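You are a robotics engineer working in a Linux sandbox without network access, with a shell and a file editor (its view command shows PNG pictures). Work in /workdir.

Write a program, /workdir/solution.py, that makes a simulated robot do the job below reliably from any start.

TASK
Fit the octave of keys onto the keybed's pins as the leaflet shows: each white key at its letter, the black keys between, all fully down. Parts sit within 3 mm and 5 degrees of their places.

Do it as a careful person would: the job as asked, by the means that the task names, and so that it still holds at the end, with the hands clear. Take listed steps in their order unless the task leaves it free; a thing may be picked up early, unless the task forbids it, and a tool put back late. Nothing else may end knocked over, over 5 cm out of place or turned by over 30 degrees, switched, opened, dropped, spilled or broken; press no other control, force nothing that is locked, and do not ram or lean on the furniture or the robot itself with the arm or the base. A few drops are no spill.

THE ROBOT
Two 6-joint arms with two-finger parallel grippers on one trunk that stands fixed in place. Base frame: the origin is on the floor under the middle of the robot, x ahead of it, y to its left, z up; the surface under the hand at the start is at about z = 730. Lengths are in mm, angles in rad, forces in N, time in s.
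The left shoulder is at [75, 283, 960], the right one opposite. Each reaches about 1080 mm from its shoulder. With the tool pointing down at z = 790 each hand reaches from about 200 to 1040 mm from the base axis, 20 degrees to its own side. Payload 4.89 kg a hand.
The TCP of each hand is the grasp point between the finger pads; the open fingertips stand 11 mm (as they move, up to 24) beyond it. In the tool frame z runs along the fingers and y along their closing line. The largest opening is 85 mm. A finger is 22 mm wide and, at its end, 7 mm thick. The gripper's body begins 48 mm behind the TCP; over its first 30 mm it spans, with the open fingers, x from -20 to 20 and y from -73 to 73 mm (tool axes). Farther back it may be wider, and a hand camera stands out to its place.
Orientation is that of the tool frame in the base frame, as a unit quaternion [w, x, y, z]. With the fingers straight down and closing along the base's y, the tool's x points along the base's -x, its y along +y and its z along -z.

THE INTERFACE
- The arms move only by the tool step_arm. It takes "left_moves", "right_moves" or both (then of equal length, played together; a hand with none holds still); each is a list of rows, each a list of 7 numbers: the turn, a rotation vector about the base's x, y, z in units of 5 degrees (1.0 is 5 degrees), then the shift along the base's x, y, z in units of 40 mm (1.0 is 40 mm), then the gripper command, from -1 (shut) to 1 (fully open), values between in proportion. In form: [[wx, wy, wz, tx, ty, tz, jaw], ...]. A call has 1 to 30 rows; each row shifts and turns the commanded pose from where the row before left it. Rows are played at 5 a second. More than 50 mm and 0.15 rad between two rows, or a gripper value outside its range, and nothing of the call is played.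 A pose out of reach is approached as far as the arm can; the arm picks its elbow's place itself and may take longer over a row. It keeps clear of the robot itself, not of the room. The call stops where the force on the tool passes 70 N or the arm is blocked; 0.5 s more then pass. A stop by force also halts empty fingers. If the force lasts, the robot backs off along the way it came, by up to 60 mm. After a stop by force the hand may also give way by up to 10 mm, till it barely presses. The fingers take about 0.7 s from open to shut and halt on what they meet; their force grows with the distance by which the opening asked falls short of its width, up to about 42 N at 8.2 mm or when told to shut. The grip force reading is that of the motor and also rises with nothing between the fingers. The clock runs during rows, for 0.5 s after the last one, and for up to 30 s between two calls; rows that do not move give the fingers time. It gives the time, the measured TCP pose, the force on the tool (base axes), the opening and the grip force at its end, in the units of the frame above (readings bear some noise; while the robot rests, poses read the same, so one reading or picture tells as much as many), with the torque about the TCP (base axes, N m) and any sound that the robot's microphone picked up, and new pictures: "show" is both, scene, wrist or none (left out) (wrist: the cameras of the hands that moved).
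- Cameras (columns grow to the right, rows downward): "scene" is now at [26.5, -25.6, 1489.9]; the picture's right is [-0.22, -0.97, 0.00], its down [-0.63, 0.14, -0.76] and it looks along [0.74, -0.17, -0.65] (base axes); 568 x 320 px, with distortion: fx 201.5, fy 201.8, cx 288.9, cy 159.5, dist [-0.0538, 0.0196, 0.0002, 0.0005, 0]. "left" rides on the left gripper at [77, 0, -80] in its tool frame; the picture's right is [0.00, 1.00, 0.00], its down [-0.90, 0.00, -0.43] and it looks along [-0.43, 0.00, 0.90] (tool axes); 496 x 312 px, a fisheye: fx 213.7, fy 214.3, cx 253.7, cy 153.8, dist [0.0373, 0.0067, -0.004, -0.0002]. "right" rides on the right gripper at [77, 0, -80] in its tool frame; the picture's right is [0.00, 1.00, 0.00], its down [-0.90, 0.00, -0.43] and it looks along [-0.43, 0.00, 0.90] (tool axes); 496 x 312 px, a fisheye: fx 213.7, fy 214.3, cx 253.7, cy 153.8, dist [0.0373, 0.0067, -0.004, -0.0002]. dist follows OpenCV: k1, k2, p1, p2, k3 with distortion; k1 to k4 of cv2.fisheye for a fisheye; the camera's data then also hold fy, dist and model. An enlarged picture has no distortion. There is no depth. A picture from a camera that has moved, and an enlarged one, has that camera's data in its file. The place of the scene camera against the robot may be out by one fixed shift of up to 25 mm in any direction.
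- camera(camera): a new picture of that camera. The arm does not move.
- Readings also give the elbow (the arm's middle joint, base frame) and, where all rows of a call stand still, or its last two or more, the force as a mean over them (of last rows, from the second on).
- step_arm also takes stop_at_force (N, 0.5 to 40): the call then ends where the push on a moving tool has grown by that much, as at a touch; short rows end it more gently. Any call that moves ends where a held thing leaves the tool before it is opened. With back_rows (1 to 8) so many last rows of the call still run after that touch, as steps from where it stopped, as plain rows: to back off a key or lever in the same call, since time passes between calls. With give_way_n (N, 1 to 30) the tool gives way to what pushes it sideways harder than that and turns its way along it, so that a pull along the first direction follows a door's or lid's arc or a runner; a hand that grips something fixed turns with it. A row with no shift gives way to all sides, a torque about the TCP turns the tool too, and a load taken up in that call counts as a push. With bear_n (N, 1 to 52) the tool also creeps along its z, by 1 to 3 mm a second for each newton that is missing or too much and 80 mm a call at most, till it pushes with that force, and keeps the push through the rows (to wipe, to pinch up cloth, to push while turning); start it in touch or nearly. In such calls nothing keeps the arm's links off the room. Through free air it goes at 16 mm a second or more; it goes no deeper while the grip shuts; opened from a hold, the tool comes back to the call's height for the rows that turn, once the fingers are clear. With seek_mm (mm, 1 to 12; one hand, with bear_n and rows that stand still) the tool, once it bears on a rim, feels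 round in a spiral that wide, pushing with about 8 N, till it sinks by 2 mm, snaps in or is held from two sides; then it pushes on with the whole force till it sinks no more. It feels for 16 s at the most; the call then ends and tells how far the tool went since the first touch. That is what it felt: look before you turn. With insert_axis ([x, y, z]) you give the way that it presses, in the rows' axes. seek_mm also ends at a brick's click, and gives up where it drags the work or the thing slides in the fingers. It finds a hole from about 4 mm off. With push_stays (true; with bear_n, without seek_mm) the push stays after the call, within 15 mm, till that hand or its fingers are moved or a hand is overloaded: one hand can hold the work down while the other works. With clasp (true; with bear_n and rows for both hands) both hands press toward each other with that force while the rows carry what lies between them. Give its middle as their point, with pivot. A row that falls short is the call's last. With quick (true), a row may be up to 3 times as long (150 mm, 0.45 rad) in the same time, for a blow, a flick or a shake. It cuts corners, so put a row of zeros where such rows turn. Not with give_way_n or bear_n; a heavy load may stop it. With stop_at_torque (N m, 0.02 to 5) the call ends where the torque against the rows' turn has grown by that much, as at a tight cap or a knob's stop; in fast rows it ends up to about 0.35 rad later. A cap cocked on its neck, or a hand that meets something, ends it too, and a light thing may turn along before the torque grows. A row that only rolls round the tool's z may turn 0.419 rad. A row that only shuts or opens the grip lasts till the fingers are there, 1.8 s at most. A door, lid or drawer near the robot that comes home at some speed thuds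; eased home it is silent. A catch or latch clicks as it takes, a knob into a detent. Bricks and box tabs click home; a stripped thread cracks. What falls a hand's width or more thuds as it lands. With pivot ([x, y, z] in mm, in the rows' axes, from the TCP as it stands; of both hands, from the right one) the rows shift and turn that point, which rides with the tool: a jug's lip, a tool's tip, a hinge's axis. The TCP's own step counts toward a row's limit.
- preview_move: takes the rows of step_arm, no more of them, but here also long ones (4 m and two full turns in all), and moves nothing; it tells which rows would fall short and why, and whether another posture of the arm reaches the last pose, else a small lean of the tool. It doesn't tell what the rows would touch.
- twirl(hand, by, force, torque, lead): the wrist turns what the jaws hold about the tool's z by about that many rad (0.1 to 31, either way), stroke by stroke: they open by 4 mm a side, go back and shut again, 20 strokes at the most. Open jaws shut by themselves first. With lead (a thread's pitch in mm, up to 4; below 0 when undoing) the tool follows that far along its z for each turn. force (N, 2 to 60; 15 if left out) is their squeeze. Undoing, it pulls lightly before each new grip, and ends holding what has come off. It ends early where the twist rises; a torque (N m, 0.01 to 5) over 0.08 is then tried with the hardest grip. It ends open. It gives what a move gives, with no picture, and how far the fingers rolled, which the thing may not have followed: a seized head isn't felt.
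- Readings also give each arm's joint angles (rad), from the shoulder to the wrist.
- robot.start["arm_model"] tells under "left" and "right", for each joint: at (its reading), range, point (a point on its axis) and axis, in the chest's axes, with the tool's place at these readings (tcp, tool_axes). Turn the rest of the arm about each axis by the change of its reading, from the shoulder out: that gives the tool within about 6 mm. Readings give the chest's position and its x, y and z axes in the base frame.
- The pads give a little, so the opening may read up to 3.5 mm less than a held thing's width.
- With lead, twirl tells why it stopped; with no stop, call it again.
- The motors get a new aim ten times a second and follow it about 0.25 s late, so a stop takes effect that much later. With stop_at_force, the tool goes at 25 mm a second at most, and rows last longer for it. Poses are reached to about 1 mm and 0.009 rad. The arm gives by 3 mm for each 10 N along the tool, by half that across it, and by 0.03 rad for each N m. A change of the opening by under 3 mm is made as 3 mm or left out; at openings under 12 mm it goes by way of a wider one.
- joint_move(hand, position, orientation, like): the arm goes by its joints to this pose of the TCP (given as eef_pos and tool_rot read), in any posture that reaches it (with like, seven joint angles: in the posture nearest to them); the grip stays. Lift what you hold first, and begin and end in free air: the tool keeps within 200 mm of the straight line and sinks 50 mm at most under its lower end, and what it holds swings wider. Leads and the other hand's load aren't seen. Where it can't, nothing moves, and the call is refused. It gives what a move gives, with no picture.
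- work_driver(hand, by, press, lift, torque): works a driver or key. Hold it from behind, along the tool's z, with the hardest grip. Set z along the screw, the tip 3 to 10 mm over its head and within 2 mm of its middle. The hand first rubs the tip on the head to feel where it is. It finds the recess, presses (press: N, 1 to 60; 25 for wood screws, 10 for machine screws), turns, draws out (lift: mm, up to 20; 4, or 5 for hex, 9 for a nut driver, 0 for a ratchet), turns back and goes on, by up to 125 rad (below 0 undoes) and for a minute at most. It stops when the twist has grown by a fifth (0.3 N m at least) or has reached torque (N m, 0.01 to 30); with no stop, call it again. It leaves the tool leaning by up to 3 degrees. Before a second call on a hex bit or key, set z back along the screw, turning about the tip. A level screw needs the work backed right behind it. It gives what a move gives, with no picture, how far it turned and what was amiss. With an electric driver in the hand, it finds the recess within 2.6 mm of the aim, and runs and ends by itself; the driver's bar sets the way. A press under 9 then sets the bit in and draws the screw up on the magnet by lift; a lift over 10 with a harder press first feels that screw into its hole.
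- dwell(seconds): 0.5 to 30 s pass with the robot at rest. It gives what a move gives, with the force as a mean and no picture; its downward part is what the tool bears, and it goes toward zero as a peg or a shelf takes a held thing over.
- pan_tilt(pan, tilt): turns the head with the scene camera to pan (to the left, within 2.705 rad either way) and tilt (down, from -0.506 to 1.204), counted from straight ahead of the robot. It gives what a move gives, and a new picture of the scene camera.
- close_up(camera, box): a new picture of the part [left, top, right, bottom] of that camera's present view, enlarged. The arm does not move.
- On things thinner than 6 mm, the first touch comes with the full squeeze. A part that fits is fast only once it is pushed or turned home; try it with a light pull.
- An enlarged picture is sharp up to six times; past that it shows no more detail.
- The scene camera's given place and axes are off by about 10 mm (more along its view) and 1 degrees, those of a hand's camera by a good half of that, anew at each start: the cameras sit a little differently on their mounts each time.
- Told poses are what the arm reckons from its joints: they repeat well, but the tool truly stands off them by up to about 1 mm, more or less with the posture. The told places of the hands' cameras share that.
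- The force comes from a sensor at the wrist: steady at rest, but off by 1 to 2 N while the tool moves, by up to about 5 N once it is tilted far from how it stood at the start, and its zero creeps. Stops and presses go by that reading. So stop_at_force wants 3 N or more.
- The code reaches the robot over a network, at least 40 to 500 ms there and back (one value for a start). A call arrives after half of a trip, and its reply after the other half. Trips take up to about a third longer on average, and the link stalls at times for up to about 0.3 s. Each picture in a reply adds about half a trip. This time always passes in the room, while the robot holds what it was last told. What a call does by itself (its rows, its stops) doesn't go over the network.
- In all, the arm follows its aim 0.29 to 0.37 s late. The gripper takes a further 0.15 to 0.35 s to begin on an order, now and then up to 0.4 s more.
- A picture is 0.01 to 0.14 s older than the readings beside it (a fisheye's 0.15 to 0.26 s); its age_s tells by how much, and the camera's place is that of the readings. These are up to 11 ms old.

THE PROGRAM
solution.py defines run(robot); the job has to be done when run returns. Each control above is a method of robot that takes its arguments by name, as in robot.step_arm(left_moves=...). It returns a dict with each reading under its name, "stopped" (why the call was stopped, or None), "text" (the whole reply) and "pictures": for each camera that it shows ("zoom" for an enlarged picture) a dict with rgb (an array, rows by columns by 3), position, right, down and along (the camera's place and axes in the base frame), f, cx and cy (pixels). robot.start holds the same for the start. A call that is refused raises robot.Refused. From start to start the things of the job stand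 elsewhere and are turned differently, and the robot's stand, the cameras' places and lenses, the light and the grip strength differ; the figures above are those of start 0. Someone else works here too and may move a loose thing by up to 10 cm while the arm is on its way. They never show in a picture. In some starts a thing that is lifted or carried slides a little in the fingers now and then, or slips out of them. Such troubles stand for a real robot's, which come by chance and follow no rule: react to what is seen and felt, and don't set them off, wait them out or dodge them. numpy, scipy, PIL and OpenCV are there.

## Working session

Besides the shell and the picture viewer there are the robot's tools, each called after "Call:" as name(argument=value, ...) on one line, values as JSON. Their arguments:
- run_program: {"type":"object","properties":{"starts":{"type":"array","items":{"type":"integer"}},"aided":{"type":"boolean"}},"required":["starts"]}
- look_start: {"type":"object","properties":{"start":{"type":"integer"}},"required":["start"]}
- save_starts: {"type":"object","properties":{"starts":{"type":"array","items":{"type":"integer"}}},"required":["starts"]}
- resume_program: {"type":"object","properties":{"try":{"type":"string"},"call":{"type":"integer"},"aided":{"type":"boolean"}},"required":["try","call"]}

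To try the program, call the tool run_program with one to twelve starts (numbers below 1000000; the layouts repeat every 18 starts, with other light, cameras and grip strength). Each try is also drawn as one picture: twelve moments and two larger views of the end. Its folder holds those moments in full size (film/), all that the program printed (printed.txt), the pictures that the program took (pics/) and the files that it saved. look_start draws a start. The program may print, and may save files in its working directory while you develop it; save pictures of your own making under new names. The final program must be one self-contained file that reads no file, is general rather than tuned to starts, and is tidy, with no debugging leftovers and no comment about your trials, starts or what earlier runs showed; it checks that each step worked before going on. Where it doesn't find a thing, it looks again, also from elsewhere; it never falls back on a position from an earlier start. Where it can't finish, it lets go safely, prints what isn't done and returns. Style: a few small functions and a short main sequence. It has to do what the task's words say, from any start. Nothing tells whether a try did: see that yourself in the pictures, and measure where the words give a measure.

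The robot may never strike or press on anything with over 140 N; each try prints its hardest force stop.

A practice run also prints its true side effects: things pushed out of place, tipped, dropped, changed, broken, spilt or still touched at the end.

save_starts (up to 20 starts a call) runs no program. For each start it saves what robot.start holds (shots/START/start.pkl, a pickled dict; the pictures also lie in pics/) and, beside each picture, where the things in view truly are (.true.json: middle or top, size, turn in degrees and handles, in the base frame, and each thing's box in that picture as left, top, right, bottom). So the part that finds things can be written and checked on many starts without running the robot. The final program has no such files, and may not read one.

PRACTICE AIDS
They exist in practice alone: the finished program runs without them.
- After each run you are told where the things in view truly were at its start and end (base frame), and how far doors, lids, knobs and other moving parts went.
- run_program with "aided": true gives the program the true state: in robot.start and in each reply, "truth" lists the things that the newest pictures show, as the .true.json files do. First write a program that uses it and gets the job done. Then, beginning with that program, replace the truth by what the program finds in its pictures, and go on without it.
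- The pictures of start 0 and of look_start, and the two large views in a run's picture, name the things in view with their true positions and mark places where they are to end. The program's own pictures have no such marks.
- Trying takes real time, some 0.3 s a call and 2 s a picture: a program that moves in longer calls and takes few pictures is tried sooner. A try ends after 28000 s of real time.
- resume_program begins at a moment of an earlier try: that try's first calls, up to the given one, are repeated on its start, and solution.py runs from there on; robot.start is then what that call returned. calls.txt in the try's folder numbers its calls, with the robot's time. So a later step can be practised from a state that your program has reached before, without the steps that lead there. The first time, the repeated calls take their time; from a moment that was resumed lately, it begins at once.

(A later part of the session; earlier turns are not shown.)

```bash
cd /workdir; cat dev/p1_geo.py dev/p2*.py
```

```text
"""Fit an octave of piano keys onto the keybed's pins, in the leaflet's order.

Lengths are in mm and poses are 4 x 4 matrices. The frames of the keybed and of a key have their
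origin in the middle of the underside, x toward the back (the tails) and y toward the bass.
"""
from collections import Counter
from copy import copy
from dataclasses import dataclass
from itertools import combinations, product

import cv2
import numpy as np
from scipy.ndimage import gaussian_filter, gaussian_filter1d, map_coordinates, maximum_filter
from scipy.spatial import ConvexHull
from scipy.spatial.transform import Rotation

TABLE = 730.0
FELT_TOP = 19.0       # above the table; a key that is fully down rests there
WHITE_HEIGHT = 20.0
CARRY = 65.0          # underside of a carried key above the table: clear of fitted black keys
FINGERTIP = 24.0      # beyond the TCP, with the fingers nearly shut
DEG = np.pi / 180


# ---------------------------------------------------------------- poses and shapes

def pose(shift=(0, 0, 0), turn=(0, 0, 0)):
    matrix = np.eye(4)
    matrix[:3, :3], matrix[:3, 3] = Rotation.from_rotvec(turn).as_matrix(), shift
    return matrix


def flat(x, y, z, heading=0.0):
    return pose((x, y, z), (0, 0, heading))


def pointing_down(tilt=0.0):
    """Tool axes with the camera toward -x and the fingers leaning toward +x by tilt."""
    return pose(turn=(0, np.pi - tilt, 0))


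def above(frame, height):
    return pose((0, 0, height)) @ frame


def rolled(quarters):
    return pose(turn=(quarters * np.pi / 2, 0, 0))


def upper_faces(place):
    """The long faces of a key that look upward, each counted in quarter turns from its top."""
    return [face for face in range(4) if (place @ rolled(face))[2, 2] > 0.5]


def apart(a, b):
    return np.linalg.norm((a - b)[:2, 3])


def carried(frame, points):
    return np.asarray(points) @ frame[:3, :3].T + frame[:3, 3]


def fingertips(tool):
    return carried(tool, (0, 0, FINGERTIP))


def turn_of(frame):
    return Rotation.from_matrix(frame[:3, :3]).as_rotvec()


def heading_of(frame):
    return np.arctan2(-frame[0, 1], frame[1, 1])


def wrapped(angle):
    return (angle + np.pi) % (2 * np.pi) - np.pi


def box(xs, ys, zs):
    return np.array(list(product(xs, ys, zs)), float)


inverse = np.linalg.inv
NOMINAL_MOUNT = pose((77.2, 0, -80), (0, 0, np.pi / 2)) @ pose(turn=(-25.5 * DEG, 0, 0))   # hand camera in the tool frame
FELTS = [box((x - 7.55, x + 7.55), (-99.55, 99.55), (FELT_TOP - 1.2, FELT_TOP)) for x in (-38, 5, 62)]
PLATE = box((-88.5, 87), (-106.6, 106.6), (0, 7))
RAILS = [box((x - 10.8, x + 10.8), (-103.5, 103.5), (7, 17)) for x in (-38, 5, 62)] + [box((77.7, 86), (-103.5, 103.5), (7, 31))]
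PINS = [box((x - 2, x + 2), (-85, 85), (FELT_TOP, FELT_TOP + 13)) for x in (-38, 5, 62)]   # row by row


@dataclass(eq=False)
class Key:
    """A kind of key: its convex solids, and how far the fingertips go under its top to grip it."""
    name: str
    colour: str
    solids: list
    grip_depth: float

    def at(self, place):
        return [carried(place, solid) for solid in self.solids]

    def spine(self):
        """Points along the middle of the key."""
        length, _, height = np.vstack(self.solids).max(0)
        return np.linspace((-0.9 * length, 0, height / 2), (0.9 * length, 0, height / 2), 9)


WHITES = [Key(name, "white", [box((-70, -20), (-11.15, 11.15), (0, 20)), box((-21, 70), tail, (0, 20))], 7.5)
          for name, tail in (("C", (-2.4, 11.15)), ("D", (-7.35, 7.35)), ("E", (-11.15, 2.4)), ("F", (-2.4, 11.15)),
                             ("G", (-4.9, 7.35)), ("A", (-7.35, 4.9)), ("B", (-11.15, 2.4)), ("C (high)", (-11.15, 11.15)))]
BLACK = Key("black", "black", [np.vstack([box((-43.5, 43.5), (-5.6, 5.6), (0, 20)), box((-36.5, 43.5), (-4.6, 4.6), (31.5,))])], 10.0)


@dataclass(eq=False)
class Seat:
    """A key's place, as a pose in the keybed's frame."""
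    name: str
    key: Key
    place: np.ndarray


# The leaflet's order: the white keys from the bass up, then the two and the three black keys.
SEATS = [Seat(key.name, key, pose((7, 82.25 - 23.5 * i, FELT_TOP))) for i, key in enumerate(WHITES)]
SEATS += [Seat(note + " sharp", BLACK, pose((33.5, y, FELT_TOP))) for note, y in zip("CDFGA", (72.95, 44.55, 2.55, -23.5, -49.55))]


# ---------------------------------------------------------------- arms

class Setback(Exception):
    """A step did not work as meant and has to be begun again."""


class Arm:
    """One arm. It keeps track of its commanded pose (aim), since rows are steps from that."""

    def __init__(self, robot, side):
        self.robot, self.side = robot, side
        self.sign = 1 if side == "left" else -1
        self.base = np.array([60.0, 420.0 * self.sign, 960.0])
        self.mount = NOMINAL_MOUNT
        self.opening, self.grip = 85.0, None
        self.read(robot.start)
        self.aim = self.tool

    def read(self, reply):
        w, x, y, z = reply[self.side + "_tool_rot"]
        self.tool = pose(reply[self.side + "_eef_pos"], Rotation.from_quat((x, y, z, w)).as_rotvec())
        self.gap = reply[self.side + "_finger_gap"]

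    def posture(self, tool):
        """The arm's heading, the span from shoulder to wrist and the last joint's angle at a pose."""
        wrist = carried(tool, (0, 0, -242)) - self.base
        heading = np.arctan2(wrist[1], wrist[0]) + self.sign * np.arcsin(134 / np.hypot(*wrist[:2]))
        across = np.array([-np.sin(heading), np.cos(heading), 0])
        link = np.cross(tool[:3, 2], across)
        link /= np.linalg.norm(link)
        roll = np.arctan2(link @ tool[:3, 1], -link @ tool[:3, 0])
        return heading, np.linalg.norm(np.cross(wrist - 100 * link, across)), -roll

    def reaches(self, tool, spare=1.0):
        _, span, roll = self.posture(tool)
        return span < 812 - 12 * spare and abs(roll) < 3.03 - 0.08 * spare

    def pulled_in(self, tool):
        """The pose, drawn level toward the shoulder as far as it takes to reach it."""
        inward = (self.base - tool[:3, 3]) * (1, 1, 0)
        while self.posture(tool)[1] > 812:
            tool = pose(inward / np.linalg.norm(inward)) @ tool
        return tool

    def path(self, start, goal, step):
        """Poses along a straight line, turning the way round that the last joint allows."""
        turns = [self.posture(tool)[0] + self.posture(tool)[2] for tool in (start, goal)]
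        swing = turns[1] - turns[0]
        rest = turn_of(pose(turn=(0, 0, -swing)) @ goal @ inverse(start))
        shift = goal[:3, 3] - start[:3, 3]
        count = int(max(np.linalg.norm(shift) / step, (abs(swing) + np.linalg.norm(rest)) / 0.13)) + 1
        for part in np.arange(1, count + 1) / count:
            tool = pose(turn=(0, 0, swing * part)) @ pose(turn=rest * part) @ start
            tool[:3, 3] = start[:3, 3] + shift * part
            yield self.pulled_in(tool)

    def move(self, *goals, opening=None, step=35.0, still=2, touch=None):
        """Go through the poses and come to rest. With touch (N), tells whether a touch ended it."""
        self.opening = self.opening if opening is None else opening
        aims = [self.aim]
        for goal in goals:
            aims += self.path(aims[-1], goal, step)
        aims += [aims[-1]] * still
        rows = [[*turn_of(b @ inverse(a)) / (5 * DEG), *(b - a)[:3, 3] / 40, self.opening / 42.5 - 1]
                for a, b in zip(aims, aims[1:])]
        options = {"stop_at_force": touch} if touch else {}
        for first in range(0, len(rows), 30):
            reply = self.robot.step_arm(**{self.side + "_moves": np.array(rows[first:first + 30]).tolist()}, **options)
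            self.read(reply)
            meant = aims[min(first + 30, len(rows))]
            if reply["stopped"]:
                self.aim = self.tool
                if touch and "force" in reply["stopped"]:
                    return True
                raise Setback(reply["stopped"])
            if np.linalg.norm((self.tool - meant)[:3, 3]) > 6:
                self.aim = meant if np.linalg.norm(reply[self.side + "_ft_force"]) > 8 else self.tool
                raise Setback("the arm fell short")
        self.aim = pose(meant[:3, 3] + 0.3 * (self.tool - meant)[:3, 3],
                        turn_of(pose(turn=0.3 * turn_of(self.tool @ inverse(meant))) @ meant))
        return False

    def travel(self, goal, **options):
        """Go to a pose at a height that clears the work, rising first if need be."""
        rise = TABLE + CARRY + FINGERTIP - self.aim[2, 3]
        self.move(*([above(self.aim, rise)] if rise > 1 else []), goal, **options)

    def let_go(self):
        """Open the fingers a little and draw them back."""
        self.grip = None
        self.move(opening=min(max(self.gap + 8, self.opening), 85), still=6)
        self.move(self.aim @ pose((0, 0, -25)), still=0)

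    def park(self):
        home = flat(520, 430 * self.sign, TABLE + 230) @ pointing_down()
        if np.linalg.norm((self.aim - home)[:3, 3]) > 20:
            self.travel(home, still=0)

    def fingers(self):
        """Convex solids round the two fingers and the gripper's body, in the base frame."""
        half, tip = self.gap / 2, FINGERTIP - 13 * (self.gap / 85) ** 3
        solids = [np.vstack([box((-12, 12), (side * half, side * (half + 9)), (tip - 38, tip + 1)),
                             box((-20, 20), (side * min(half, 20), side * 73), (-48,))]) for side in (-1, 1)]
        return [carried(self.tool, solid) for solid in solids + [box((-20, 20), (-73, 73), (-48, -70))]]
```

```bash
cd /workdir; cat dev/p3_vis.py dev/p4_find.py
```

```text
# ---------------------------------------------------------------- pictures

class Shot:
    """An enlarged picture of a hand camera, with a map of each colour that is sought and of its edges."""

    def __init__(self, arm):
        picture = arm.robot.close_up(camera=arm.side, box=[110, 0, 390, 280])["pictures"]["zoom"]
        self.arm, self.tool, self.fingers = arm, arm.tool, arm.fingers()
        self.f, self.middle = picture["f"], np.array([picture["cx"], picture["cy"]])
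        self.image = cv2.GaussianBlur(picture["rgb"].astype(np.float32), (0, 0), 0.8) + 15
        red, green, blue = cv2.split(np.log(self.image))
        self.maps = {"white": blue, "black": -np.maximum(red, green), "red": red - green}
        down, right = np.gradient(self.image, axis=(0, 1)) / cv2.GaussianBlur(self.image, (0, 0), 5)
        squares = ((right + 1j * down) ** 2).mean(2)
        self.edges = squares / (abs(squares) + (2 * FAINTEST_EDGE) ** 2)   # the gradient's direction, doubled
        self.blurs = {}

    def camera(self, mount=None):
        return self.tool @ (self.arm.mount if mount is None else mount)

    def pixels(self, points, mount=None):
        seen = carried(inverse(self.camera(mount)), points)
        return self.f * seen[..., :2] / np.maximum(seen[..., 2:], 5) + self.middle

    def clear_of(self, cover):
        """A mask of the pixels that neither the fingers nor these convex solids cover."""
        mask = np.ones(self.edges.shape, np.float32)
        for solid in [*self.fingers, *cover]:
            cv2.fillConvexPoly(mask, cv2.convexHull(np.int32(self.pixels(solid) * 8)), 0, shift=3)
        return mask

    def shows(self, points, cover=()):
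        return sampled(self.clear_of(cover), self.pixels(points)) > 0.5

    def plan_view(self, colour, frame, half, grain, cover=()):
        """The map on the xy plane of a frame (rows along x), NaN where it is hidden or out of view."""
        steps = np.arange(-half, half + grain / 2, grain)
        points = np.stack(np.meshgrid(steps, steps, [0.0], indexing="ij"), -1)[:, :, 0]
        return sampled(np.where(self.clear_of(cover), self.maps[colour], np.nan), self.pixels(carried(frame, points)))

    def aim_point(self, height):
        """Where the middle of the picture meets the level at that height."""
        camera = self.camera()
        ray = camera[:3, :3] @ (*(np.array(self.edges.shape[::-1]) / 2 - self.middle), self.f)
        return camera[:3, 3] + ray * (height - camera[2, 3]) / ray[2]

    def without_edges_of(self, solids):
        """A copy in which the edges of the fingers and of these solids are blanked out."""
        outline, mask = Outline(self, np.eye(4), solids), cv2.erode(self.clear_of(()), np.ones((5, 5)))
        for pixel, half in zip(self.pixels(outline.points) + 0.5, 5 * outline.scale * outline.along):
            cv2.line(mask, np.int32(pixel - half), np.int32(pixel + half), 0, 3)
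        blanked = copy(self)
        blanked.edges, blanked.blurs = self.edges * mask, {}
        return blanked

    def blurred_edges(self, blur):
        if blur not in self.blurs:
            self.blurs[blur] = np.pad(gaussian_filter(self.edges, blur)[1:-1, 1:-1] * max(1, blur / 1.5), 1)
        return self.blurs[blur]



FAINTEST_EDGE = 0.012   # relative change of brightness per pixel


def sampled(image, pixels, order=1, outside=np.nan):
    return map_coordinates(image, (pixels[..., 1], pixels[..., 0]), order=order, cval=outside)


def unit(vectors):
    return vectors / np.maximum(np.linalg.norm(vectors, axis=-1, keepdims=True), 1e-9)


def planes_of(solid):
    return np.unique(ConvexHull(solid).equations.round(5), axis=0)


def pierces(planes, eye, points, margin):
    """Whether the lines from the eye to the points meet a convex solid that is grown by the margin."""
    start, end = (places @ planes[:, :3].T + planes[:, 3] - margin for places in (eye, points))
    crossing = start / np.where(start == end, 1e-9, start - end)
    entry, leaving = np.where(start > 0, crossing, 0).max(1), np.where(end > 0, crossing, 1).min(1)
    return (entry <= leaving) & ~((start > 0) & (end > 0)).any(1)


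def edges_of(solid, eye):
    """Points on the edges of a convex solid that face the eye: rows of place, direction and outward normal."""
    planes = planes_of(solid)
    touching = abs(solid @ planes[:, :3].T + planes[:, 3]) < 0.01
    rows = [np.zeros((0, 9))]
    for i, j in combinations(range(len(solid)), 2):
        normals, length = planes[touching[i] & touching[j], :3], np.linalg.norm(solid[j] - solid[i])
        if len(normals) != 2 or length < 6:
            continue
        points = solid[i] + np.linspace(2 / length, 1 - 2 / length, int(3 + length / 9))[:, None] * (solid[j] - solid[i])
        widths = unit(eye - points) @ normals.T * np.ptp(solid @ normals[::-1].T, axis=0)   # of the two faces, as seen
        crease = (widths.min(1) > 1) & (normals[0] @ normals[1] < 0.9)
        shown = points[(widths.max(1) > 0) & ((widths.min(1) <= 0) | crease)]
        rows.append(np.c_[shown, np.tile(np.r_[unit(solid[j] - solid[i]), normals.sum(0)], (len(shown), 1))])
    return np.vstack(rows)


class Outline:
    """The edges of a model (convex solids) that one picture shows, if the model is near a given pose."""

    def __init__(self, shot, frame, solids, cover=()):
        eye = (inverse(frame) @ shot.camera())[:3, 3]
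        planes = [planes_of(solid) for solid in solids]
        rows = [edges_of(solid, eye) for solid in solids]
        owner = np.repeat(np.arange(len(solids)), [len(part) for part in rows])
        rows = np.vstack(rows)
        shown = shot.shows(carried(frame, rows[:, :3]))
        for number, solid in enumerate(planes + [planes_of(carried(inverse(frame), solid)) for solid in cover]):
            shown &= (owner == number) | ~pierces(solid, eye, rows[:, :3], 0.7)
        self.shot, self.points, self.outward = shot, rows[shown, :3], rows[shown, 6:]
        self.scale = shot.f / np.linalg.norm(self.points - eye, axis=1)[:, None]   # pixels per mm
        self.along = unit(np.subtract(*(shot.pixels(carried(frame, self.points + k * rows[shown, 3:6])) for k in (1, 0))))
        self.across = self.along[:, ::-1] * (1, -1)
        x, y = self.outward[:, 0], self.outward[:, 1]
        self.sides = np.array([x, -x, y, -y]) > 0.5
        self.sides &= np.array([abs(rows[shown, 3]) < 0.9] * 2 + [abs(rows[shown, 3]) > 0.9] * 2)
        self.weights = np.interp(self.outward @ frame[2, :3], (-0.7, 0, 0.5), (0.4, 0.6, 1))   # edges low down lie in shadow
        self.sides = self.sides * self.weights

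    def support(self, frames, blur):
        """How well the picture's edges bear out each of many poses (about 0 to 1)."""
        edges = self.shot.blurred_edges(blur)
        seen = np.tensordot(np.float32(inverse(self.shot.camera()) @ frames)[:, :3], np.float32(np.c_[self.points, np.ones(len(self.points))]), (2, 1))
        columns, rows = (np.clip(self.shot.f * seen[:, k] / seen[:, 2] + self.shot.middle[k] + 0.5, 0, len(edges) - 1).astype(int) for k in (0, 1))
        weights = 0.25 / (self.sides.sum(1) + 2) @ self.sides
        return (edges[rows, columns] @ np.complex64(weights * (self.across @ (1, -1j)) ** 2)).real

    def seek(self, frame, reach, colour=None):
        """Find the edge within about reach mm of each point, in the whole picture or in one colour's map."""
        channels = [np.exp(self.shot.maps[colour])] if colour else cv2.split(self.shot.image)
        steps = np.linspace(-1, 1, 33)
        pixels, span = self.shot.pixels(carried(frame, self.points)), np.maximum(2 * reach * self.scale, 4)
        lines = pixels[:, None] + (steps * span)[..., None] * self.across[:, None]
        profiles = np.mean([[sampled(channel, lines + k * (self.along * self.scale)[:, None]) for channel in channels]
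                            for k in (-0.8, 0, 0.8)], 0)
        profiles /= profiles.mean(2, keepdims=True)
        slope = np.nan_to_num(np.sqrt((gaussian_filter1d(profiles, 1.2, order=1, mode="nearest") ** 2).mean(0))) * 16 / span
        peaks = (slope[:, 1:-1] >= slope[:, :-2]) & (slope[:, 1:-1] > slope[:, 2:]) & (slope[:, 1:-1] > FAINTEST_EDGE)
        best = 1 + np.argmax(np.sqrt(slope[:, 1:-1]) * peaks / (1 + (2 * steps[1:-1]) ** 2), axis=1)
        before, top, after = (slope[np.arange(len(best)), best + k] for k in (-1, 0, 1))
        offset = steps[best] + (after - before) / (4 * top - 2 * before - 2 * after + 1e-9) / 16
        self.found = pixels + np.where(peaks.any(1), offset, np.nan)[:, None] * span * self.across

    def misses(self, frame, mount=None):
        """How far (mm) the points lie from the edges found, 10 where there is none."""
        gaps = (self.shot.pixels(carried(frame, self.points), mount) - self.found) * self.across / self.scale
        return np.nan_to_num(gaps.sum(1), nan=10.0)


def agreement(outlines, frame):
    """The shares of the points that lie on edges: of all, and of those on each of the model's four sides."""
    close = np.concatenate([1 / (1 + (outline.misses(frame) / 1.3) ** 4) for outline in outlines])
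    weights = np.hstack([np.vstack([outline.weights, outline.sides]) for outline in outlines])
    return (weights @ close + (0, 1, 1, 1, 1)) / (weights.sum(1) + 1)


def nudge(values):
    """Small poses from three shifts (mm) and three turns (degrees) each."""
    values = np.asarray(values, float)
    frames = np.tile(np.eye(4), values.shape[:-1] + (1, 1))
    frames[..., :3, :3], frames[..., :3, 3] = Rotation.from_rotvec(values[..., 3:] * DEG).as_matrix(), values[..., :3]
    return frames


def departure(frame, other):
    """The nudge that leads from one pose to the other."""
    change = inverse(frame) @ other
    return np.r_[change[:3, 3], turn_of(change) / DEG]


def close_to(frame, other):
    return (abs(departure(frame, other)) < 2.5).all()


def searched(outlines, prior, leeway):
    """The pose with most support, of those that depart from the prior by about the leeway (a nudge)."""
    draw = np.random.default_rng(0).standard_normal
    kept, step = np.zeros((1, 6)), 1.0
    for blur in (3, 2, 1.2, 0.6, 0.6):
        tries = np.vstack([kept, np.resize(kept, (400, 6)) + step * draw((400, 6))])
        support = np.mean([outline.support(prior @ nudge(tries * leeway), blur) for outline in outlines], 0)
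        kept, step = np.vstack([tries[np.argsort(0.01 * (tries ** 2).sum(1) - support)[:20]], np.zeros(6)]), step / 2.2
    return prior @ nudge(kept[0] * leeway)


def adjusted(outlines, frame, prior, leeway, softness, mount_leeway=None):
    """The pose near prior that suits the edges found best. With mount_leeway it also corrects the camera's mount."""
    arm = outlines[0].shot.arm
    values, spread = departure(prior, frame), np.array(leeway, float)
    if mount_leeway:
        values, spread = np.r_[values, departure(NOMINAL_MOUNT, arm.mount)], np.r_[spread, mount_leeway]

    def errors(values):
        mount = NOMINAL_MOUNT @ nudge(values[6:]) if mount_leeway else None
        return np.concatenate([outline.misses(prior @ nudge(values[:6]), mount) for outline in outlines])

    stiffness = (0.7 / spread) ** 2
    slopes = np.array([errors(values + step) - errors(values) for step in 0.01 * np.eye(len(values))]) / 0.01
    for _ in range(8):
        miss = errors(values)
        weighted = slopes * np.concatenate([outline.weights for outline in outlines]) / (1 + (miss / softness) ** 2) ** 2
        values = values - np.linalg.solve(weighted @ slopes.T + np.diag(stiffness), weighted @ miss + stiffness * values)
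    if mount_leeway:
        arm.mount = NOMINAL_MOUNT @ nudge(values[6:])
    return prior @ nudge(values[:6])


def fitted(shots, prior, solids, leeway, cover=(), judge=np.min):
    """Fit a model to pictures. Gives its pose and how well it agrees with them (0 to 1)."""
    frame = searched([Outline(shot, prior, solids, cover) for shot in shots], prior, leeway)
    outlines = [Outline(shot, frame, solids, cover) for shot in shots]
    for reach in (1.2, 0.8):
        for outline in outlines:
            outline.seek(frame, reach)
        frame = adjusted(outlines, frame, prior, leeway, reach * 0.7)
    return frame, judge(agreement(outlines, frame))


def pattern(patches, grain, half, heading):
    """A kernel of weighted rectangles (weight, box), turned to the heading; each sums to its weight."""
    size = 2 * int(half / grain) + 1
    kernel = np.zeros((size, size), np.float32)
    for weight, solid in patches:
        corners = carried(flat(0, 0, 0, heading), solid)[:, 1::-1] / grain + size // 2
        patch = cv2.fillConvexPoly(np.zeros((size, size), np.uint8), cv2.convexHull(np.int32(corners * 16)), 255, cv2.LINE_AA, 4)
        kernel += patch * np.float32(weight / patch.sum())
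    return kernel


def likely_places(shot, colour, height, tests, turn, half=250, grain=2.5, cover=()):
    """Poses (score, x, y, heading) where the weakest of several tests (patterns) scores most, best first."""
    x, y, _ = shot.aim_point(height)
    view = shot.plan_view(colour, flat(x, y, height), half, grain, cover)
    seen = np.float32(np.isfinite(view))
    view = np.float32(np.nan_to_num(view - np.nanmedian(view)))
    radius = max(np.linalg.norm(solid[:, :2], axis=1).max() for test in tests for _, solid in test) + grain
    headings = np.arange(0, turn, 4) * DEG
    scores = np.array([np.min([cv2.filter2D(view, -1, pattern(test, grain, radius, heading), borderType=cv2.BORDER_CONSTANT)
                               for test in tests], axis=0) for heading in headings])
    score = scores.max(0) * seen
    rows, columns = np.nonzero((score == maximum_filter(score, int(20 / grain) | 1)) & (score > 0))
    return sorted(((score[r, c], x + r * grain - half, y + c * grain - half, headings[scores[:, r, c].argmax()])
                   for r, c in zip(rows, columns)), reverse=True)


# ---------------------------------------------------------------- finding things

# Leeways of a fit: along x, y and z in mm, and about them in degrees.
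ON_TABLE = (3, 3, 0.7, 0.1, 0.1, 2.5)
ON_PINS = (1, 1, 2.5, 0.5, 1.5, 0.7)
IN_HAND = [(0.7, 0.5, 0.7, 0.2, 0.4, 0.4), (3, 0.5, 1, 0.2, 0.7, 0.4), (10, 0.5, 3, 0.2, 6, 0.4)]   # as gripped, slid a little, slid far
STAYING = (2, 2, 0.5, 0.1, 0.1, 0.7)


def patch(xs, ys):
    return box(xs, ys, (0,))


def bar_tests(length, beyond):
    """Patterns that tell a bar from the table at its sides and past its two ends."""
    cuts = np.linspace(-length / 2, length / 2, 4)
    tests = [[(1, patch(xs, (-4, 4))), (-0.5, patch(xs, (18, 23))), (-0.5, patch(xs, (-18, -23)))] for xs in zip(cuts, cuts[1:])]
    return tests + [[(1, patch((end * (length / 2 - 6), end * length / 2), (-4, 4))),
                     (-1, patch((end * beyond, end * (beyond + 6)), (-4, 4)))] for end in (-1, 1)]


def glyph(letter):
    """A letter as it is printed on the keys, dark on light, at 0.5 mm a pixel."""
    image = cv2.putText(np.zeros((200, 200), np.uint8), letter, (30, 160), cv2.FONT_HERSHEY_DUPLEX, 5, 255, 16)
    left, top, width, height = cv2.boundingRect(image)
    image = cv2.resize(np.float32(image[top:top + height, left:left + width]), (23, 26), interpolation=cv2.INTER_AREA)
    return -cv2.GaussianBlur(np.pad(image, 4), (0, 0), 1.2)


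def read_letter(shot, frame):
    """The letter on the head of a white key near that pose: (match, letter, better pose)."""
    view = shot.plan_view("white", frame @ pose((-54, 0, WHITE_HEIGHT)), 17, 0.5)[::-1, ::-1]
    readings = [(0.0, "", frame)]
    for letter in "CDEFGAB" if np.isfinite(view).mean() > 0.7 else "":
        match = cv2.matchTemplate(np.float32(np.nan_to_num(view)), glyph(letter), cv2.TM_CCOEFF_NORMED)
        shift = (np.array(match.shape) - 1) / 2 - np.unravel_index(match.argmax(), match.shape)
        readings.append((match.max(), letter, frame @ pose((*shift / 2, 0))))
    return max(readings, key=lambda reading: reading[0])


def identified(shot, colour, frame):
    """The key of that colour that stands near the pose, either way round.

    Gives the key, its pose, how well it agrees and by how much that beats the next best reading.
    """
    guesses = [(BLACK, frame), (BLACK, frame @ flat(0, 0, 0, np.pi))]
    if colour == "white":
        match, letter, frame = max((read_letter(shot, way) for _, way in guesses), key=lambda reading: reading[0])
        guesses = [(key, frame) for key in WHITES if key.name[0] == letter and match > 0.78]
    fits = [(key, *fitted([shot], guess, key.solids, ON_TABLE)) for key, guess in guesses]
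    best, second = sorted(fits + [(None, frame, 0.0)] * 2, key=lambda fit: -fit[2])[:2]
    return (*best, best[2] - second[2])


def keys_in(shot):
    """The keys that seem to stand on the table in a picture: (key, pose, certainty from 0 to 1)."""
    for colour, height, least, tests in (("white", WHITE_HEIGHT, 0.1, bar_tests(136, 73)), ("black", 16, 0.4, bar_tests(80, 56))):
        for score, x, y, heading in likely_places(shot, colour, TABLE + height, tests, 180)[:10]:
            if score > least:
                key, place, agrees, lead = identified(shot, colour, flat(x, y, TABLE, heading))
                if agrees > 0.5:
                    side_on = abs(unit((inverse(place) @ shot.camera())[:3, 3])[1]) > 0.2   # shows a black key's sloping front
                    whole = shot.shows(carried(place, np.vstack(key.solids))).all()
                    sure = whole and lead > 0.2 and (side_on and agrees > 0.8 if key is BLACK else agrees > 0.7)
                    yield key, place, 1.0 if sure else 0.9 * agrees


def felt_tests():
    """Patterns that tell the three felts from what lies between them and past their ends."""
    across = [[(1, patch((felt - 7, felt + 7), (-95, 95))), (-1, patch((gap - 6, gap + 6), (-95, 95)))]
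              for felt, gap in ((-38, -17), (-38, -62), (5, -17), (5, 34), (62, 34))]
    return across + [[(weight, patch((felt - 6, felt + 6), (end * y, end * (y + 12))))
                      for felt in (-38, 5) for weight, y in ((0.5, 84), (-0.5, 104))] for end in (-1, 1)]


def keybed_in(shot):
    """The rough pose of the bare keybed in a picture, or None."""
    for score, x, y, heading in likely_places(shot, "red", TABLE + FELT_TOP, felt_tests(), 360, grain=3.5)[:1]:
        if score > 0.12:
            return flat(x, y, TABLE, heading)
    return None


def keybed_with(seats):
    return [PLATE, *FELTS] + [solid for seat in seats for solid in seat.key.at(seat.place)]


def fitted_keybed(shots, prior, seats, leeway, cover=()):
    """Fit the keybed, with these seats filled, to pictures."""
    return fitted(shots, prior, keybed_with(seats), leeway, [*cover, *carried(prior, RAILS)], np.median)


def shifted_keybed_in(shot, bed, seats):
    """Fit the keybed, with these seats filled, wherever it is within a hand's width of a pose."""
    outline, shifts = Outline(shot, bed, keybed_with(seats)), np.arange(-108, 109, 4)
    layers = [bed @ nudge([(x, y, 0, 0, 0, turn) for x, y in product(shifts, shifts)]) for turn in range(-45, 46, 3)]
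    supports = np.array([outline.support(frames, 3) for frames in layers])
    return fitted_keybed([shot], np.concatenate(layers)[supports.argmax()], seats, ON_TABLE)


def terrain(solids, x, y):
    """A function that tells how high points near (x, y) are above the solids, or else above the table."""
    heights = np.full((500, 500), TABLE, np.float32)
    for solid in sorted(solids, key=lambda solid: solid[:, 2].max()):
        cv2.fillConvexPoly(heights, cv2.convexHull(np.int32(solid[:, :2] - (x, y) + 250.5)), solid[:, 2].max())
    return lambda points: points[..., 2] - sampled(heights, points[..., :2] - (x, y) + 250, 0, TABLE)


def leads_to(shots, key, x, y, height_of, count=8000):
    """Of many random poses in which the key could rest near (x, y), those that colour and edges bear out best."""
    draw, leads = np.random.default_rng(0), []
    tones = [shot.maps[key.colour] - np.median(shot.maps[key.colour]) for shot in shots]
    coloured = [np.where(shot.clear_of(()), tone > (0.45 if key is BLACK else 0), 0.8) for shot, tone in zip(shots, tones)]
    for heading, roll in product(range(0, 360, 20), range(0, 360, 45)):
        turns = np.c_[draw.uniform(-22, 22, count) + roll, draw.normal(0, 7, count), draw.uniform(-10, 10, count) + heading]
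        frames = np.tile(np.eye(4), (count, 1, 1))
        frames[:, :3, :3] = Rotation.from_euler("xyz", turns, degrees=True).as_matrix()
        frames[:, :2, 3] = draw.normal((x, y), 60, (count, 2))
        spines = key.spine() @ frames[:, :3, :3].transpose(0, 2, 1) + frames[:, None, :3, 3]
        frames[:, 2, 3] = draw.uniform(5, 20, count) - height_of(spines).min(1)
        spines[..., 2] += frames[:, 2:3, 3]
        share = np.mean([sampled(mask, shot.pixels(spines), 0, 0.6) for mask, shot in zip(coloured, shots)], (0, 2))
        kept = np.argsort(-share)[:count // 8]
        typical = flat(x, y, TABLE + 20, heading * DEG) @ rolled(roll / 90)
        support = np.mean([Outline(shot, typical, key.solids).support(frames[kept], 3) for shot in shots], 0) * share[kept] ** 3
        leads += [(support[i], frames[kept[i]]) for i in np.argsort(-support)[:3]]
    return [frame for _, frame in sorted(leads, key=lambda lead: -lead[0])[:30]]


def letter_merit(shots, key, place):
    """A gain if the key's letter is seen where this pose puts it, a loss if it should be and is not."""
    readings = [read_letter(shot, place) for shot in shots
                if key is not BLACK and unit((inverse(place) @ shot.camera())[:3, 3])[2] > 0.35]
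    return max((0.4 * (match * (letter == key.name[0]) - 0.55) for match, letter, _ in readings), default=0.0)


def lying_key_in(shots, key, x, y, known):
    """The likeliest pose of a key that lies anyhow near (x, y), on or among known solids, and its merit."""
    height_of, middle = terrain(known, x, y), pose(key.spine().mean(0))

    def judged(guess, leeway):
        frame, agrees = fitted(shots, guess @ middle, key.at(inverse(middle)), leeway)
        place = frame @ inverse(middle)
        support = np.mean([Outline(shot, place, key.solids).support(place[None], 0.6) for shot in shots])   # grain gives none
        return place, min(agrees, 1.5 * support) + letter_merit(shots, key, place)

    def ranked(guesses, leeway):
        fits = sorted((judged(guess, leeway) for guess in guesses), key=lambda fit: -fit[1])
        return [(place, merit) for place, merit in fits if height_of(carried(place, key.spine())).min() > 0]

    fits = ranked(leads_to([shot.without_edges_of(known) for shot in shots], key, x, y, height_of), (8, 3, 4, 15, 4, 3))
    ways = [middle @ flat(0, 0, 0, flip) @ rolled(face) @ inverse(middle) for flip in (0, np.pi) for face in range(4)]
    fits = ranked([place @ way for place, _ in fits[:3] for way in ways], (5, 4, 4, 8, 3, 3))
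    for _ in range(2):
        fits = ranked([place for place, _ in fits[:10]], (2, 2, 2, 5, 2, 2))
    return fits[0] if fits else (None, 0.0)


def held_key_in(shot, key, expected):
    """Fit the key in the fingers. It is taken to have slid only if that suits the picture better."""
    fits = [fitted([shot], expected, key.solids, leeway) for leeway in IN_HAND]
    return fits[np.argmax([agrees - 0.04 * order for order, (_, agrees) in enumerate(fits)])]


def in_place(shots, bed, seat):
    """Whether pictures of the finished octave show the right key in this seat, the right way round."""
    key, seated = seat.key, bed @ seat.place
    cover = [solid for other in SEATS if other is not seat for solid in other.key.at(bed @ other.place)]
    (place, agrees), (_, turned) = (fitted(shots, seated @ flat(0, 0, 0, flip), key.solids, ON_PINS, cover, np.mean) for flip in (0, np.pi))
    trace("check", seat=seat.name, off=departure(seated, place), agrees=agrees, rev=turned, letter=letter_merit(shots, key, seated))
    right_way = agrees > turned - 0.04 if key is BLACK else letter_merit(shots, key, seated) > 0
    return close_to(seated, place) and agrees > 0.7 and right_way
```

```bash
cd /workdir; cat dev/p5_bench.py; echo; echo "#########"; cat dev/p6_job.py
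```

```text
# ---------------------------------------------------------------- the bench

class Bench:
    """Both arms and what is known of the keybed, the loose keys and the filled seats."""

    def __init__(self, robot):
        self.robot, self.arms = robot, [Arm(robot, side) for side in ("left", "right")]
        self.working, self.prepared = self.arms[0], False
        self.bed, self.loose, self.filled = None, [], []
        self.balked = []        # where the fingertips have failed to take the key in hand
        self.last_spot = None   # where the hand was at the last setback

    def other(self, arm):
        return self.arms[arm is self.arms[0]]

    def take(self, arm):
        """Work with this arm, once the other one is out of its way."""
        self.other(arm).park()
        self.working = arm
        return arm

    def park(self):
        for arm in self.arms:
            arm.park()

    def look(self, x, y, distance=290, heading=0.0, tilt=10, arm=None):
        arm = self.take(arm or self.arms[int(y < 0)])
        target = np.array([x, y, TABLE + FELT_TOP])
        tool = flat(*target, heading) @ pointing_down(tilt * DEG)
        tool = pose(target - carried(tool @ arm.mount, (0, -0.15 * distance, distance))) @ tool
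        arm.travel(arm.pulled_in(tool), opening=None if arm.grip else 85)
        return Shot(arm)

    def forget(self, place):
        self.loose = [(key, at) for key, at in self.loose if apart(at, place) > 10]

    def note(self, key, place):
        self.forget(place)
        self.loose = [(other, at) for other, at in self.loose if other is not key or key is BLACK] + [(key, place)]

    def empty(self):
        return [seat for seat in SEATS if seat not in self.filled]

    def missing(self):
        """The kinds of key of which too few are known to fill the empty seats."""
        needed, known = [seat.key for seat in self.empty()], [key for key, _ in self.loose]
        return [key for key in (*WHITES, BLACK) if known.count(key) < needed.count(key)]

    def on_keybed(self, place):
        return bool((abs(carried(inverse(self.bed), place[:3, 3])) < PLATE.max(0))[:2].all())

    def solids(self, without=None):
        """All that is known to stand on the table, but for the pins and the loose key at one place."""
        keys = [(seat.key, self.bed @ seat.place) for seat in self.filled] + self.loose
        return [*carried(self.bed, [PLATE, *RAILS, *FELTS])] + [solid for key, at in keys if at is not without for solid in key.at(at)]

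    def nearest(self, key, goal):
        """The place of the loose key of this kind that is nearest to the goal; one on the keybed comes first."""
        places = [at for known, at in self.loose if known is key]
        if not places:
            raise Setback("the key is not to be seen")
        return min(places, key=lambda at: (not self.on_keybed(at), apart(at, goal)))


def find_keybed(bench):
    for x, y in product((800, 600), (100, -200, 400)):
        bench.bed = keybed_in(bench.look(x, y, distance=380))
        if bench.bed is not None:
            return
    raise Setback("the keybed is not to be seen")


def calibrate(bench, arm):
    """Measure the camera's mount and the keybed's pose from four views of the felts."""
    x, y = bench.bed[:2, 3]
    heading = np.arctan2(y - arm.base[1], x - arm.base[0]) / 2
    outlines = []
    for distance, turn, tilt in ((220, -75, 0), (280, 0, 0), (220, 75, 0), (200, 0, 20)):
        shot = bench.look(x, y, distance, heading + turn * DEG, tilt, arm)
        bed = keybed_in(shot)
        if bed is None:
            raise Setback("lost sight of the keybed")
        for leeway in ((5, 5, 12, 1, 1, 2), (3, 3, 6, 1, 1, 1)):
            bed, _ = fitted_keybed([shot], bed, [], leeway)
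        outlines.append(Outline(shot, bed, FELTS, carried(bed, RAILS)))
        outlines[-1].seek(bed, 1.5, "red")
    bed = prior = flat(*bed[:2, 3], TABLE, heading_of(bed))
    for softness in (30, 3, 1):
        bed = adjusted(outlines, bed, prior, (30, 30, 0.3, 0.1, 0.1, 10), softness, (10, 10, 15, 1, 1, 1))
    trace("calibrate", agrees=np.array([agreement([outline], bed)[0] for outline in outlines]) * 10, mount=departure(NOMINAL_MOUNT, arm.mount))
    if min(agreement([outline], bed)[0] for outline in outlines) < 0.4:
        raise Setback("the views of the keybed disagree")
    bench.bed = bed


def follow_keybed(bench):
    """Look whether the keybed is still where it was, and follow it if it has been moved."""
    for heading in (0, 50, -50):
        bed, sure = shifted_keybed_in(bench.look(*bench.bed[:2, 3], heading=heading * DEG), bench.bed, bench.filled)
        trace("follow", bed0=bench.bed, bed=bed, sure=sure)
        if sure > 0.7:
            bench.bed = bench.bed if close_to(bench.bed, bed) else flat(*bed[:2, 3], TABLE, heading_of(bed))
            return


def note_standing(bench, shot):
    """Note the keys that surely stand on the table in a picture. Gives the doubtful ones."""
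    seen = [(key, place, certainty) for key, place, certainty in keys_in(shot) if not bench.on_keybed(place)]
    for key, place, certainty in seen:
        if certainty == 1:
            bench.note(key, place)
    return [sighting for sighting in seen if sighting[2] < 1]


def seek_standing(bench, spots):
    """Look at the spots till no key is missing. What may be a key gets a closer look, from the side."""
    doubts = [doubt for x, y in spots if bench.missing() for doubt in note_standing(bench, bench.look(x, y))]
    for turn in (35 * DEG, -35 * DEG):
        settled = []
        for key, place, _ in sorted(doubts, key=lambda doubt: -doubt[2]):
            new = all(apart(place, at) > 20 for at in settled + [at for _, at in bench.loose])
            if new and len(settled) < 6 and key.colour in [lacking.colour for lacking in bench.missing()]:
                settled.append(place)
                note_standing(bench, bench.look(*place[:2, 3], 220, wrapped(2 * (heading_of(place) + turn)) / 2, 20))


def seek_lying(bench, key, x, y):
    """Look from three sides for a key that lies anyhow near a point; if in doubt, again from closer by."""
    for distance, headings, enough in ((260, (-65, 0, 65), 0.82), (200, (80, 25, -30, -80), 0.62)):
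        shots = [bench.look(x, y, distance, heading * DEG, arm=bench.arms[int(y < 0)]) for heading in headings]
        place, merit = lying_key_in(shots, key, x, y, bench.solids())
        trace("lying", shots[-1], x=x, y=y, key=key.name, known=bench.solids(), n=len(shots), merit=merit, place=place)
        if merit > enough:
            return bench.note(key, place)
        if merit < 0.5:
            break
        x, y = place[:2, 3]


def survey(bench):
    """Look for missing keys that stand: to both sides of the keybed, and then all over the table."""
    middle = bench.bed[1, 3]
    seek_standing(bench, [(x, middle + side * y) for side in (-1, 1) for y, x in ((190, 730), (190, 890), (330, 890), (330, 730))])
    seek_standing(bench, [(x, middle + y) for y in (480, 240, 0, -240, -480) for x in (580, 740, 900)])
    trace("survey", n=len(bench.loose))


def seek(bench, key):
    """Find a missing key: first where the hand was at the last setback, then anywhere, standing or lying."""
    first = bench.bed[:2, 3] if bench.last_spot is None else bench.last_spot
    seek_lying(bench, key, *first)
    seek_standing(bench, [first])
    survey(bench)
    spots = [(x, bench.bed[1, 3] + y) for x, y in product((580, 710, 840, 970), range(-390, 391, 130))]
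    for spot in sorted(spots, key=lambda spot: np.linalg.norm(spot - first)):
        if key in bench.missing():
            seek_lying(bench, key, *spot)

#########


# ---------------------------------------------------------------- handling keys

BACK_OF_BENCH = 1030.0   # the leaflet stands beyond this x
ENOUGH_ROOM = 2.5        # between the fingers and their surroundings
FREE_ROW = 530.0         # keys are put down and handed over at this x, in front of the keybed


class Grip:
    """A way for an arm to hold a key: from which face and where along it. tool is a pose in the key's frame."""

    def __init__(self, arm, key, face, x, flip=0.0, tilt=0.0, play=5.0):
        section = next(solid for solid in key.at(rolled(-face)) if solid[:, 0].min() < x - 10 and x + 10 < solid[:, 0].max())
        (_, left, _), (_, right, top) = section.min(0), section.max(0)
        self.arm, self.key, self.face, self.x = arm, key, face, x
        self.width, self.opening = right - left, right - left + 2 * play
        depth = min(key.grip_depth, 7) if face % 2 else key.grip_depth
        tips = pose((x, (left + right) / 2, top - depth + 11 * abs(np.sin(tilt))))
        self.tool = self.meant = rolled(face) @ tips @ flat(0, 0, 0, flip) @ pointing_down(tilt) @ pose((0, 0, -FINGERTIP))

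    def at(self, place, back=0.0):
        """The tool's pose with the key at that place, drawn back from the gripped face."""
        return pose(back * (place @ rolled(self.face))[:3, 2]) @ place @ self.tool

    def reaches(self, place):
        return workable(self.arm, self.at(place))

    def suits(self, seat):
        return self.face == 0 and self.x == 0 and self.reaches(seat)


def workable(arm, tool):
    """Whether the arm can come down to a pose, with its camera short of the leaflet."""
    return all(arm.reaches(stage) and (stage @ arm.mount)[0, 3] < BACK_OF_BENCH for stage in (tool, above(tool, CARRY)))


def strain(arm, tool):
    """What it costs to work at a pose with a stretched arm or near the leaflet."""
    return arm.posture(tool)[1] / 20 + max((tool @ arm.mount)[0, 3] - 900, 0) / 5


def obstacles_near(bench, place):
    """The planes of the solids round the loose key at a place."""
    obstacles = [planes_of(solid) for solid in [*bench.solids(without=place), *carried(bench.bed, PINS)]]
    return [planes for planes in obstacles if (planes @ place[:, 3]).max() < 130]


def clearance(points, obstacles):
    """How far points stay from the table and from solids, given by their planes."""
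    return min([points[:, 2].min() - TABLE + 2] + [(points @ planes[:, :3].T + planes[:, 3]).max(1).min() for planes in obstacles])


def finger_points(tool, opening):
    half, depths = opening / 2, np.linspace(-48, FINGERTIP, 13)
    flank = [(half, FINGERTIP), *zip(np.interp(depths, (-48, -12, FINGERTIP), (65, half + 10, half + 7)), depths)]
    return carried(tool, np.vstack([box(np.linspace(-11, 11, 7), (y, -y), (z,)) for y, z in flank]))


def hindrance(bench, tool, room):
    """What it costs to bring the fingers where they have little room, or where they have failed before."""
    return 40 * max(ENOUGH_ROOM - room, 0) + 60 * sum(np.linalg.norm(fingertips(tool) - tips) < 6 for tips in bench.balked)


def grip_places(key):
    return (-32, -16, 0, 16, 32) if key is BLACK else (-58, -45, -32, 0, 16, 32, 45, 58)


def best_grip(bench, key, place, seat):
    """The handiest grip on a key, if possible one that takes it to its seat, and the room that it leaves the fingers."""
    obstacles, options = obstacles_near(bench, place), []
    for arm, face, x, flip, tilt, play in product(bench.arms, upper_faces(place), grip_places(key), (0, np.pi), range(-25, 26, 5), (5, 3)):
        grip = Grip(arm, key, face, x, flip, tilt * DEG, play)
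        if grip.reaches(place):
            tool = grip.at(place)
            room = clearance(finger_points(tool, grip.opening), obstacles)
            effort = max(strain(arm, tool), strain(arm, grip.at(seat))) if grip.suits(seat) else strain(arm, tool) + 80
            options.append((effort + hindrance(bench, tool, room) + abs(tilt) + abs(x) / 4 + flip - 3 * play, grip, room))
    if not options:
        raise Setback("the key is out of reach")
    return min(options, key=lambda option: option[0])[1:]


def shove(bench, key, place):
    """Push a hemmed-in key along its length with the shut fingers, so that one end comes free."""
    obstacles, options = obstacles_near(bench, place), []
    for arm, way, lift, flip in product(bench.arms, (1, -1), (-3, 1, 5), (0, np.pi)):
        spine = carried(place, key.spine())[::way]
        ahead = unit((spine[-1] - spine[0]) * (1, 1, 0))
        upright = flat(0, 0, FINGERTIP + lift, np.arctan2(ahead[1], ahead[0]) + flip) @ pointing_down()
        tools = [pose(spine[0] + travel * ahead) @ upright for travel in (-25, -3, 19)]
        if all(workable(arm, tool) for tool in tools):
            room = min(clearance(finger_points(tool, 0), obstacles) for tool in tools)
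            run_out = clearance(spine[-1] + np.arange(10, 45, 5)[:, None] * ahead, obstacles)
            options.append((strain(arm, tools[0]) + hindrance(bench, tools[0], room) + 10 * max(6 - run_out, 0) + 2 * lift, arm, tools))
    if options:
        _, arm, (start, _, end) = min(options, key=lambda option: option[0])
        bench.balked.append(fingertips(start))
        bench.forget(place)
        bench.take(arm).travel(above(start, CARRY), opening=0, still=5)
        blocked = arm.move(start, touch=5) or arm.move(end, touch=6)
        trace("shove", blocked=blocked, start=start[:3, 3], at=arm.tool[:3, 3])
        arm.move(above(start, CARRY), still=0)
        seek_lying(bench, key, *place[:2, 3])


def grasp(grip, place):
    """Move in on the key from its gripped face, shut the fingers and check what they hold."""
    arm = grip.arm
    arm.move(grip.at(place, grip.key.grip_depth + 15), still=0)
    if arm.move(grip.at(place), touch=8):
        raise Setback("the fingers met something")
    arm.move(opening=0, still=7)
    trace("grasp", gap=arm.gap, width=grip.width, off=departure(grip.at(place), arm.tool))
    if abs(arm.gap - grip.width) > 2.5:
        raise Setback("the grip missed the key")
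    arm.grip, grip.tool = grip, inverse(place) @ arm.tool


def pick(bench, key, seat):
    """Look from close by at the key of this kind that is nearest the seat, grip it and lift it."""
    place = bench.nearest(key, seat)
    grip, room = best_grip(bench, key, place, seat)
    if room < (ENOUGH_ROOM if bench.balked else 0):
        shove(bench, key, place)
        place = bench.nearest(key, seat)
        grip, room = best_grip(bench, key, place, seat)
    trace("plan", key=key.name, room=room, arm=grip.arm.side, face=grip.face, x=grip.x, opening=grip.opening, suits=grip.suits(seat))
    bench.take(grip.arm).travel(grip.at(place, CARRY), opening=grip.opening)
    bench.forget(place)
    shot = Shot(grip.arm)
    rested, agrees = fitted([shot], place @ rolled(grip.face), key.at(rolled(-grip.face)), ON_TABLE)
    trace("hover", shot, key=key.name, prior=place, seen=rested @ rolled(-grip.face), agrees=agrees)
    if agrees < 0.55:
        raise Setback("the key is not where it was")
    bench.balked.append(fingertips(grip.at(place)))
    grasp(grip, rested @ rolled(-grip.face))
    bench.balked.clear()
    grip.arm.move(above(grip.arm.aim, CARRY), still=0)
    return grip


def hand_over(bench, grip):
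    """Give the key to the other hand, which grips it a quarter turn nearer to its top."""
    giver, face = grip.arm, int(grip.face == 2)
    x = min((x for x in grip_places(grip.key) if abs(x - grip.x) >= 32), key=abs)
    for heading, flip in product((0, 180, 20, 200, -20, 160), (0, np.pi)):
        meeting = flat(FREE_ROW, 0, TABLE + CARRY + 20, heading * DEG) @ rolled(0.5 if grip.face == 3 else -(grip.face + face) / 2)
        new = Grip(bench.other(giver), grip.key, face, x, flip, play=7)
        leaning_apart = giver.sign * grip.at(meeting)[1, 2] < 0
        if leaning_apart and grip.reaches(meeting) and new.reaches(meeting):
            trace("hand over", heading=heading, flip=flip, x=x)
            giver.travel(grip.at(meeting))
            new.arm.travel(new.at(meeting, CARRY), opening=new.opening)
            trace("meeting", Shot(new.arm), key=grip.key.name, prior=meeting, seen=meeting)
            grasp(new, meeting)
            giver.let_go()
            bench.take(new.arm)
            return new
    raise Setback("the hands can't meet")


def put_down(bench, grip):
    """Lay the held key on a bare spot in front of the keybed."""
    obstacles = [planes_of(solid) for solid in bench.solids()]
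    level = pose((0, 0, -np.vstack(grip.key.at(rolled(-grip.face)))[:, 2].min())) @ rolled(-grip.face)
    for y, heading in product((0, -60, 60, -120, 120, -180, 180), (0, np.pi)):
        spot = flat(FREE_ROW, bench.bed[1, 3] + y, TABLE, heading)
        needed = carried(spot, box(range(-75, 76, 10), range(-30, 31, 10), (3,)))
        if grip.reaches(spot @ level) and clearance(needed, obstacles) > 0:
            grip.arm.travel(grip.at(spot @ level, CARRY), still=0)
            grip.arm.move(grip.at(spot @ level, 20), still=0)
            grip.arm.move(grip.at(spot @ level, -3), touch=4)
            return grip.arm.let_go()
    raise Setback("there is no room to put the key down")


def fetch(bench, key, seat):
    """Get hold of the key in a grip that takes it to its seat, by way of the other hand or the table if need be."""
    for _ in range(3):
        grip = pick(bench, key, seat)
        if grip.suits(seat):
            return grip
        while grip.face:
            grip = hand_over(bench, grip)
        put_down(bench, grip)
        seek_lying(bench, key, *grip.arm.tool[:2, 3])
    raise Setback("no grip takes the key to its seat")


def line_up(bench, grip, seat, height):
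    """At a height over the seat, measure how the key sits in the fingers and where the keybed is."""
    arm, key = grip.arm, grip.key
    arm.travel(grip.at(bench.bed @ seat, height))
    shot = Shot(arm)
    held, agrees = held_key_in(shot, key, arm.tool @ inverse(grip.tool))
    bed, sure = fitted_keybed([shot], bench.bed, bench.filled, STAYING, key.at(held))
    trace("seat", shot, key=key.name, prior=arm.tool @ inverse(grip.tool), seen=held, agrees=agrees, bed0=bench.bed, bed=bed, sure=sure, filled=len(bench.filled))
    if agrees < 0.55 or sure < 0.55:
        raise Setback("the key or the keybed is not as expected")
    grip.tool = inverse(held) @ arm.tool
    return bed @ seat


def insert(bench, grip, seat):
    """Lower the held key onto its pins, as far as the fingers fit between its neighbours, and let go."""
    white = grip.key.colour == "white"
    for higher in (0, 12, 24):   # each time against another background
        seated = line_up(bench, grip, seat, CARRY - FELT_TOP + higher)
        aim = seated @ pose((-0.5, -0.3 if white else 0, 0))   # spares the back rail and the neighbour
        grip.arm.move(grip.at(aim, WHITE_HEIGHT + 4))
        touched = grip.arm.move(grip.at(aim, grip.key.grip_depth + 1 if white else 2), touch=7)
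        trace("down", touched=touched, off=departure(aim, grip.arm.tool @ inverse(grip.tool)))
        if not touched:
            grip.arm.let_go()
            return seated
        grip.arm.move(above(grip.arm.aim, 20), still=0)
    raise Setback("the key would not go onto its pins")


def press(grip, seated):
    """Press the key down with the shut fingers, and feel that its top is where it should be."""
    arm, on_top = grip.arm, above(seated @ grip.meant, grip.key.grip_depth)
    arm.move(above(on_top, 18), opening=0, still=6)
    arm.move(above(on_top, -5), touch=10)
    proud = (arm.tool - on_top)[2, 3]
    trace("press", proud=proud)
    arm.move(above(arm.aim, 25), still=0)
    if not -3 < proud < 1.5:
        raise Setback("the key is not fully down")


# ---------------------------------------------------------------- the job

def prepare(bench):
    find_keybed(bench)
    for arm in bench.arms:
        calibrate(bench, arm)
    survey(bench)
    bench.prepared = True


def fill(bench, seat):
    seated = bench.bed @ seat.place
    if seat.key in bench.missing():
        seek(bench, seat.key)
    if not close_to(seated, bench.nearest(seat.key, seated)):
        grip = fetch(bench, seat.key, seated)
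        press(grip, insert(bench, grip, seat.place))
    bench.forget(seated)
    bench.filled.append(seat)


def inspect(bench):
    """Look at the finished octave from two sides. A seat that doesn't look right counts as empty again."""
    x, y = bench.bed[:2, 3]
    shots = [bench.look(x, y, 200, wrapped(2 * (heading_of(bench.bed) + turn * DEG)) / 2) for turn in (-45, 45)]
    bed, _ = fitted_keybed(shots, bench.bed, SEATS, STAYING)
    trace("end", shots[-1], bed0=bench.bed, bed=bed)
    bench.filled = [seat for seat in SEATS if in_place(shots, bed, seat)]
    for seat in bench.empty():
        seek_lying(bench, seat.key, *(bed @ seat.place)[:2, 3])
    if bench.empty():
        raise Setback("a key does not sit as it should")


def free_hands(bench):
    """Draw back the hands that hold no key, and lay down a key that is still held."""
    for arm in bench.arms:
        if not arm.grip or abs(arm.gap - arm.grip.width) > 4:
            if arm.grip or arm is bench.working or arm.aim[2, 3] < TABLE + 200:
                arm.let_go()
    for arm in bench.arms:
        if arm.grip:
            put_down(bench, bench.take(arm).grip)


def recover(bench):
    """After a setback: free the hands, note where a key may have been left, and check on the keybed."""
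    free_hands(bench)
    bench.last_spot = fingertips(bench.working.tool)[:2]
    if bench.prepared:
        follow_keybed(bench)


def work(bench):
    """Do whatever is still to be done."""
    if not bench.prepared:
        prepare(bench)
    for seat in bench.empty():
        fill(bench, seat)
    inspect(bench)


def attempt(bench, *steps):
    """Take the steps in turn. Tells whether all of them worked."""
    try:
        for step in steps:
            step(bench)
    except (Setback, bench.robot.Refused) as why:
        print(f"With {len(bench.filled)} keys fitted: {why}")
        trace("setback", why=str(why), gap=bench.working.gap, at=bench.working.tool[:3, 3])
        return False
    return True


def run(robot):
    bench, retries = Bench(robot), Counter()
    finished = attempt(bench, work)
    while not finished and retries[len(bench.filled)] < 7:
        retries[len(bench.filled)] += 1
        finished = attempt(bench, recover, work)
    if not finished:
        attempt(bench, free_hands)
        print("Not done:", ", ".join(seat.name for seat in bench.empty()) or "the last check")
    attempt(bench, Bench.park)
```

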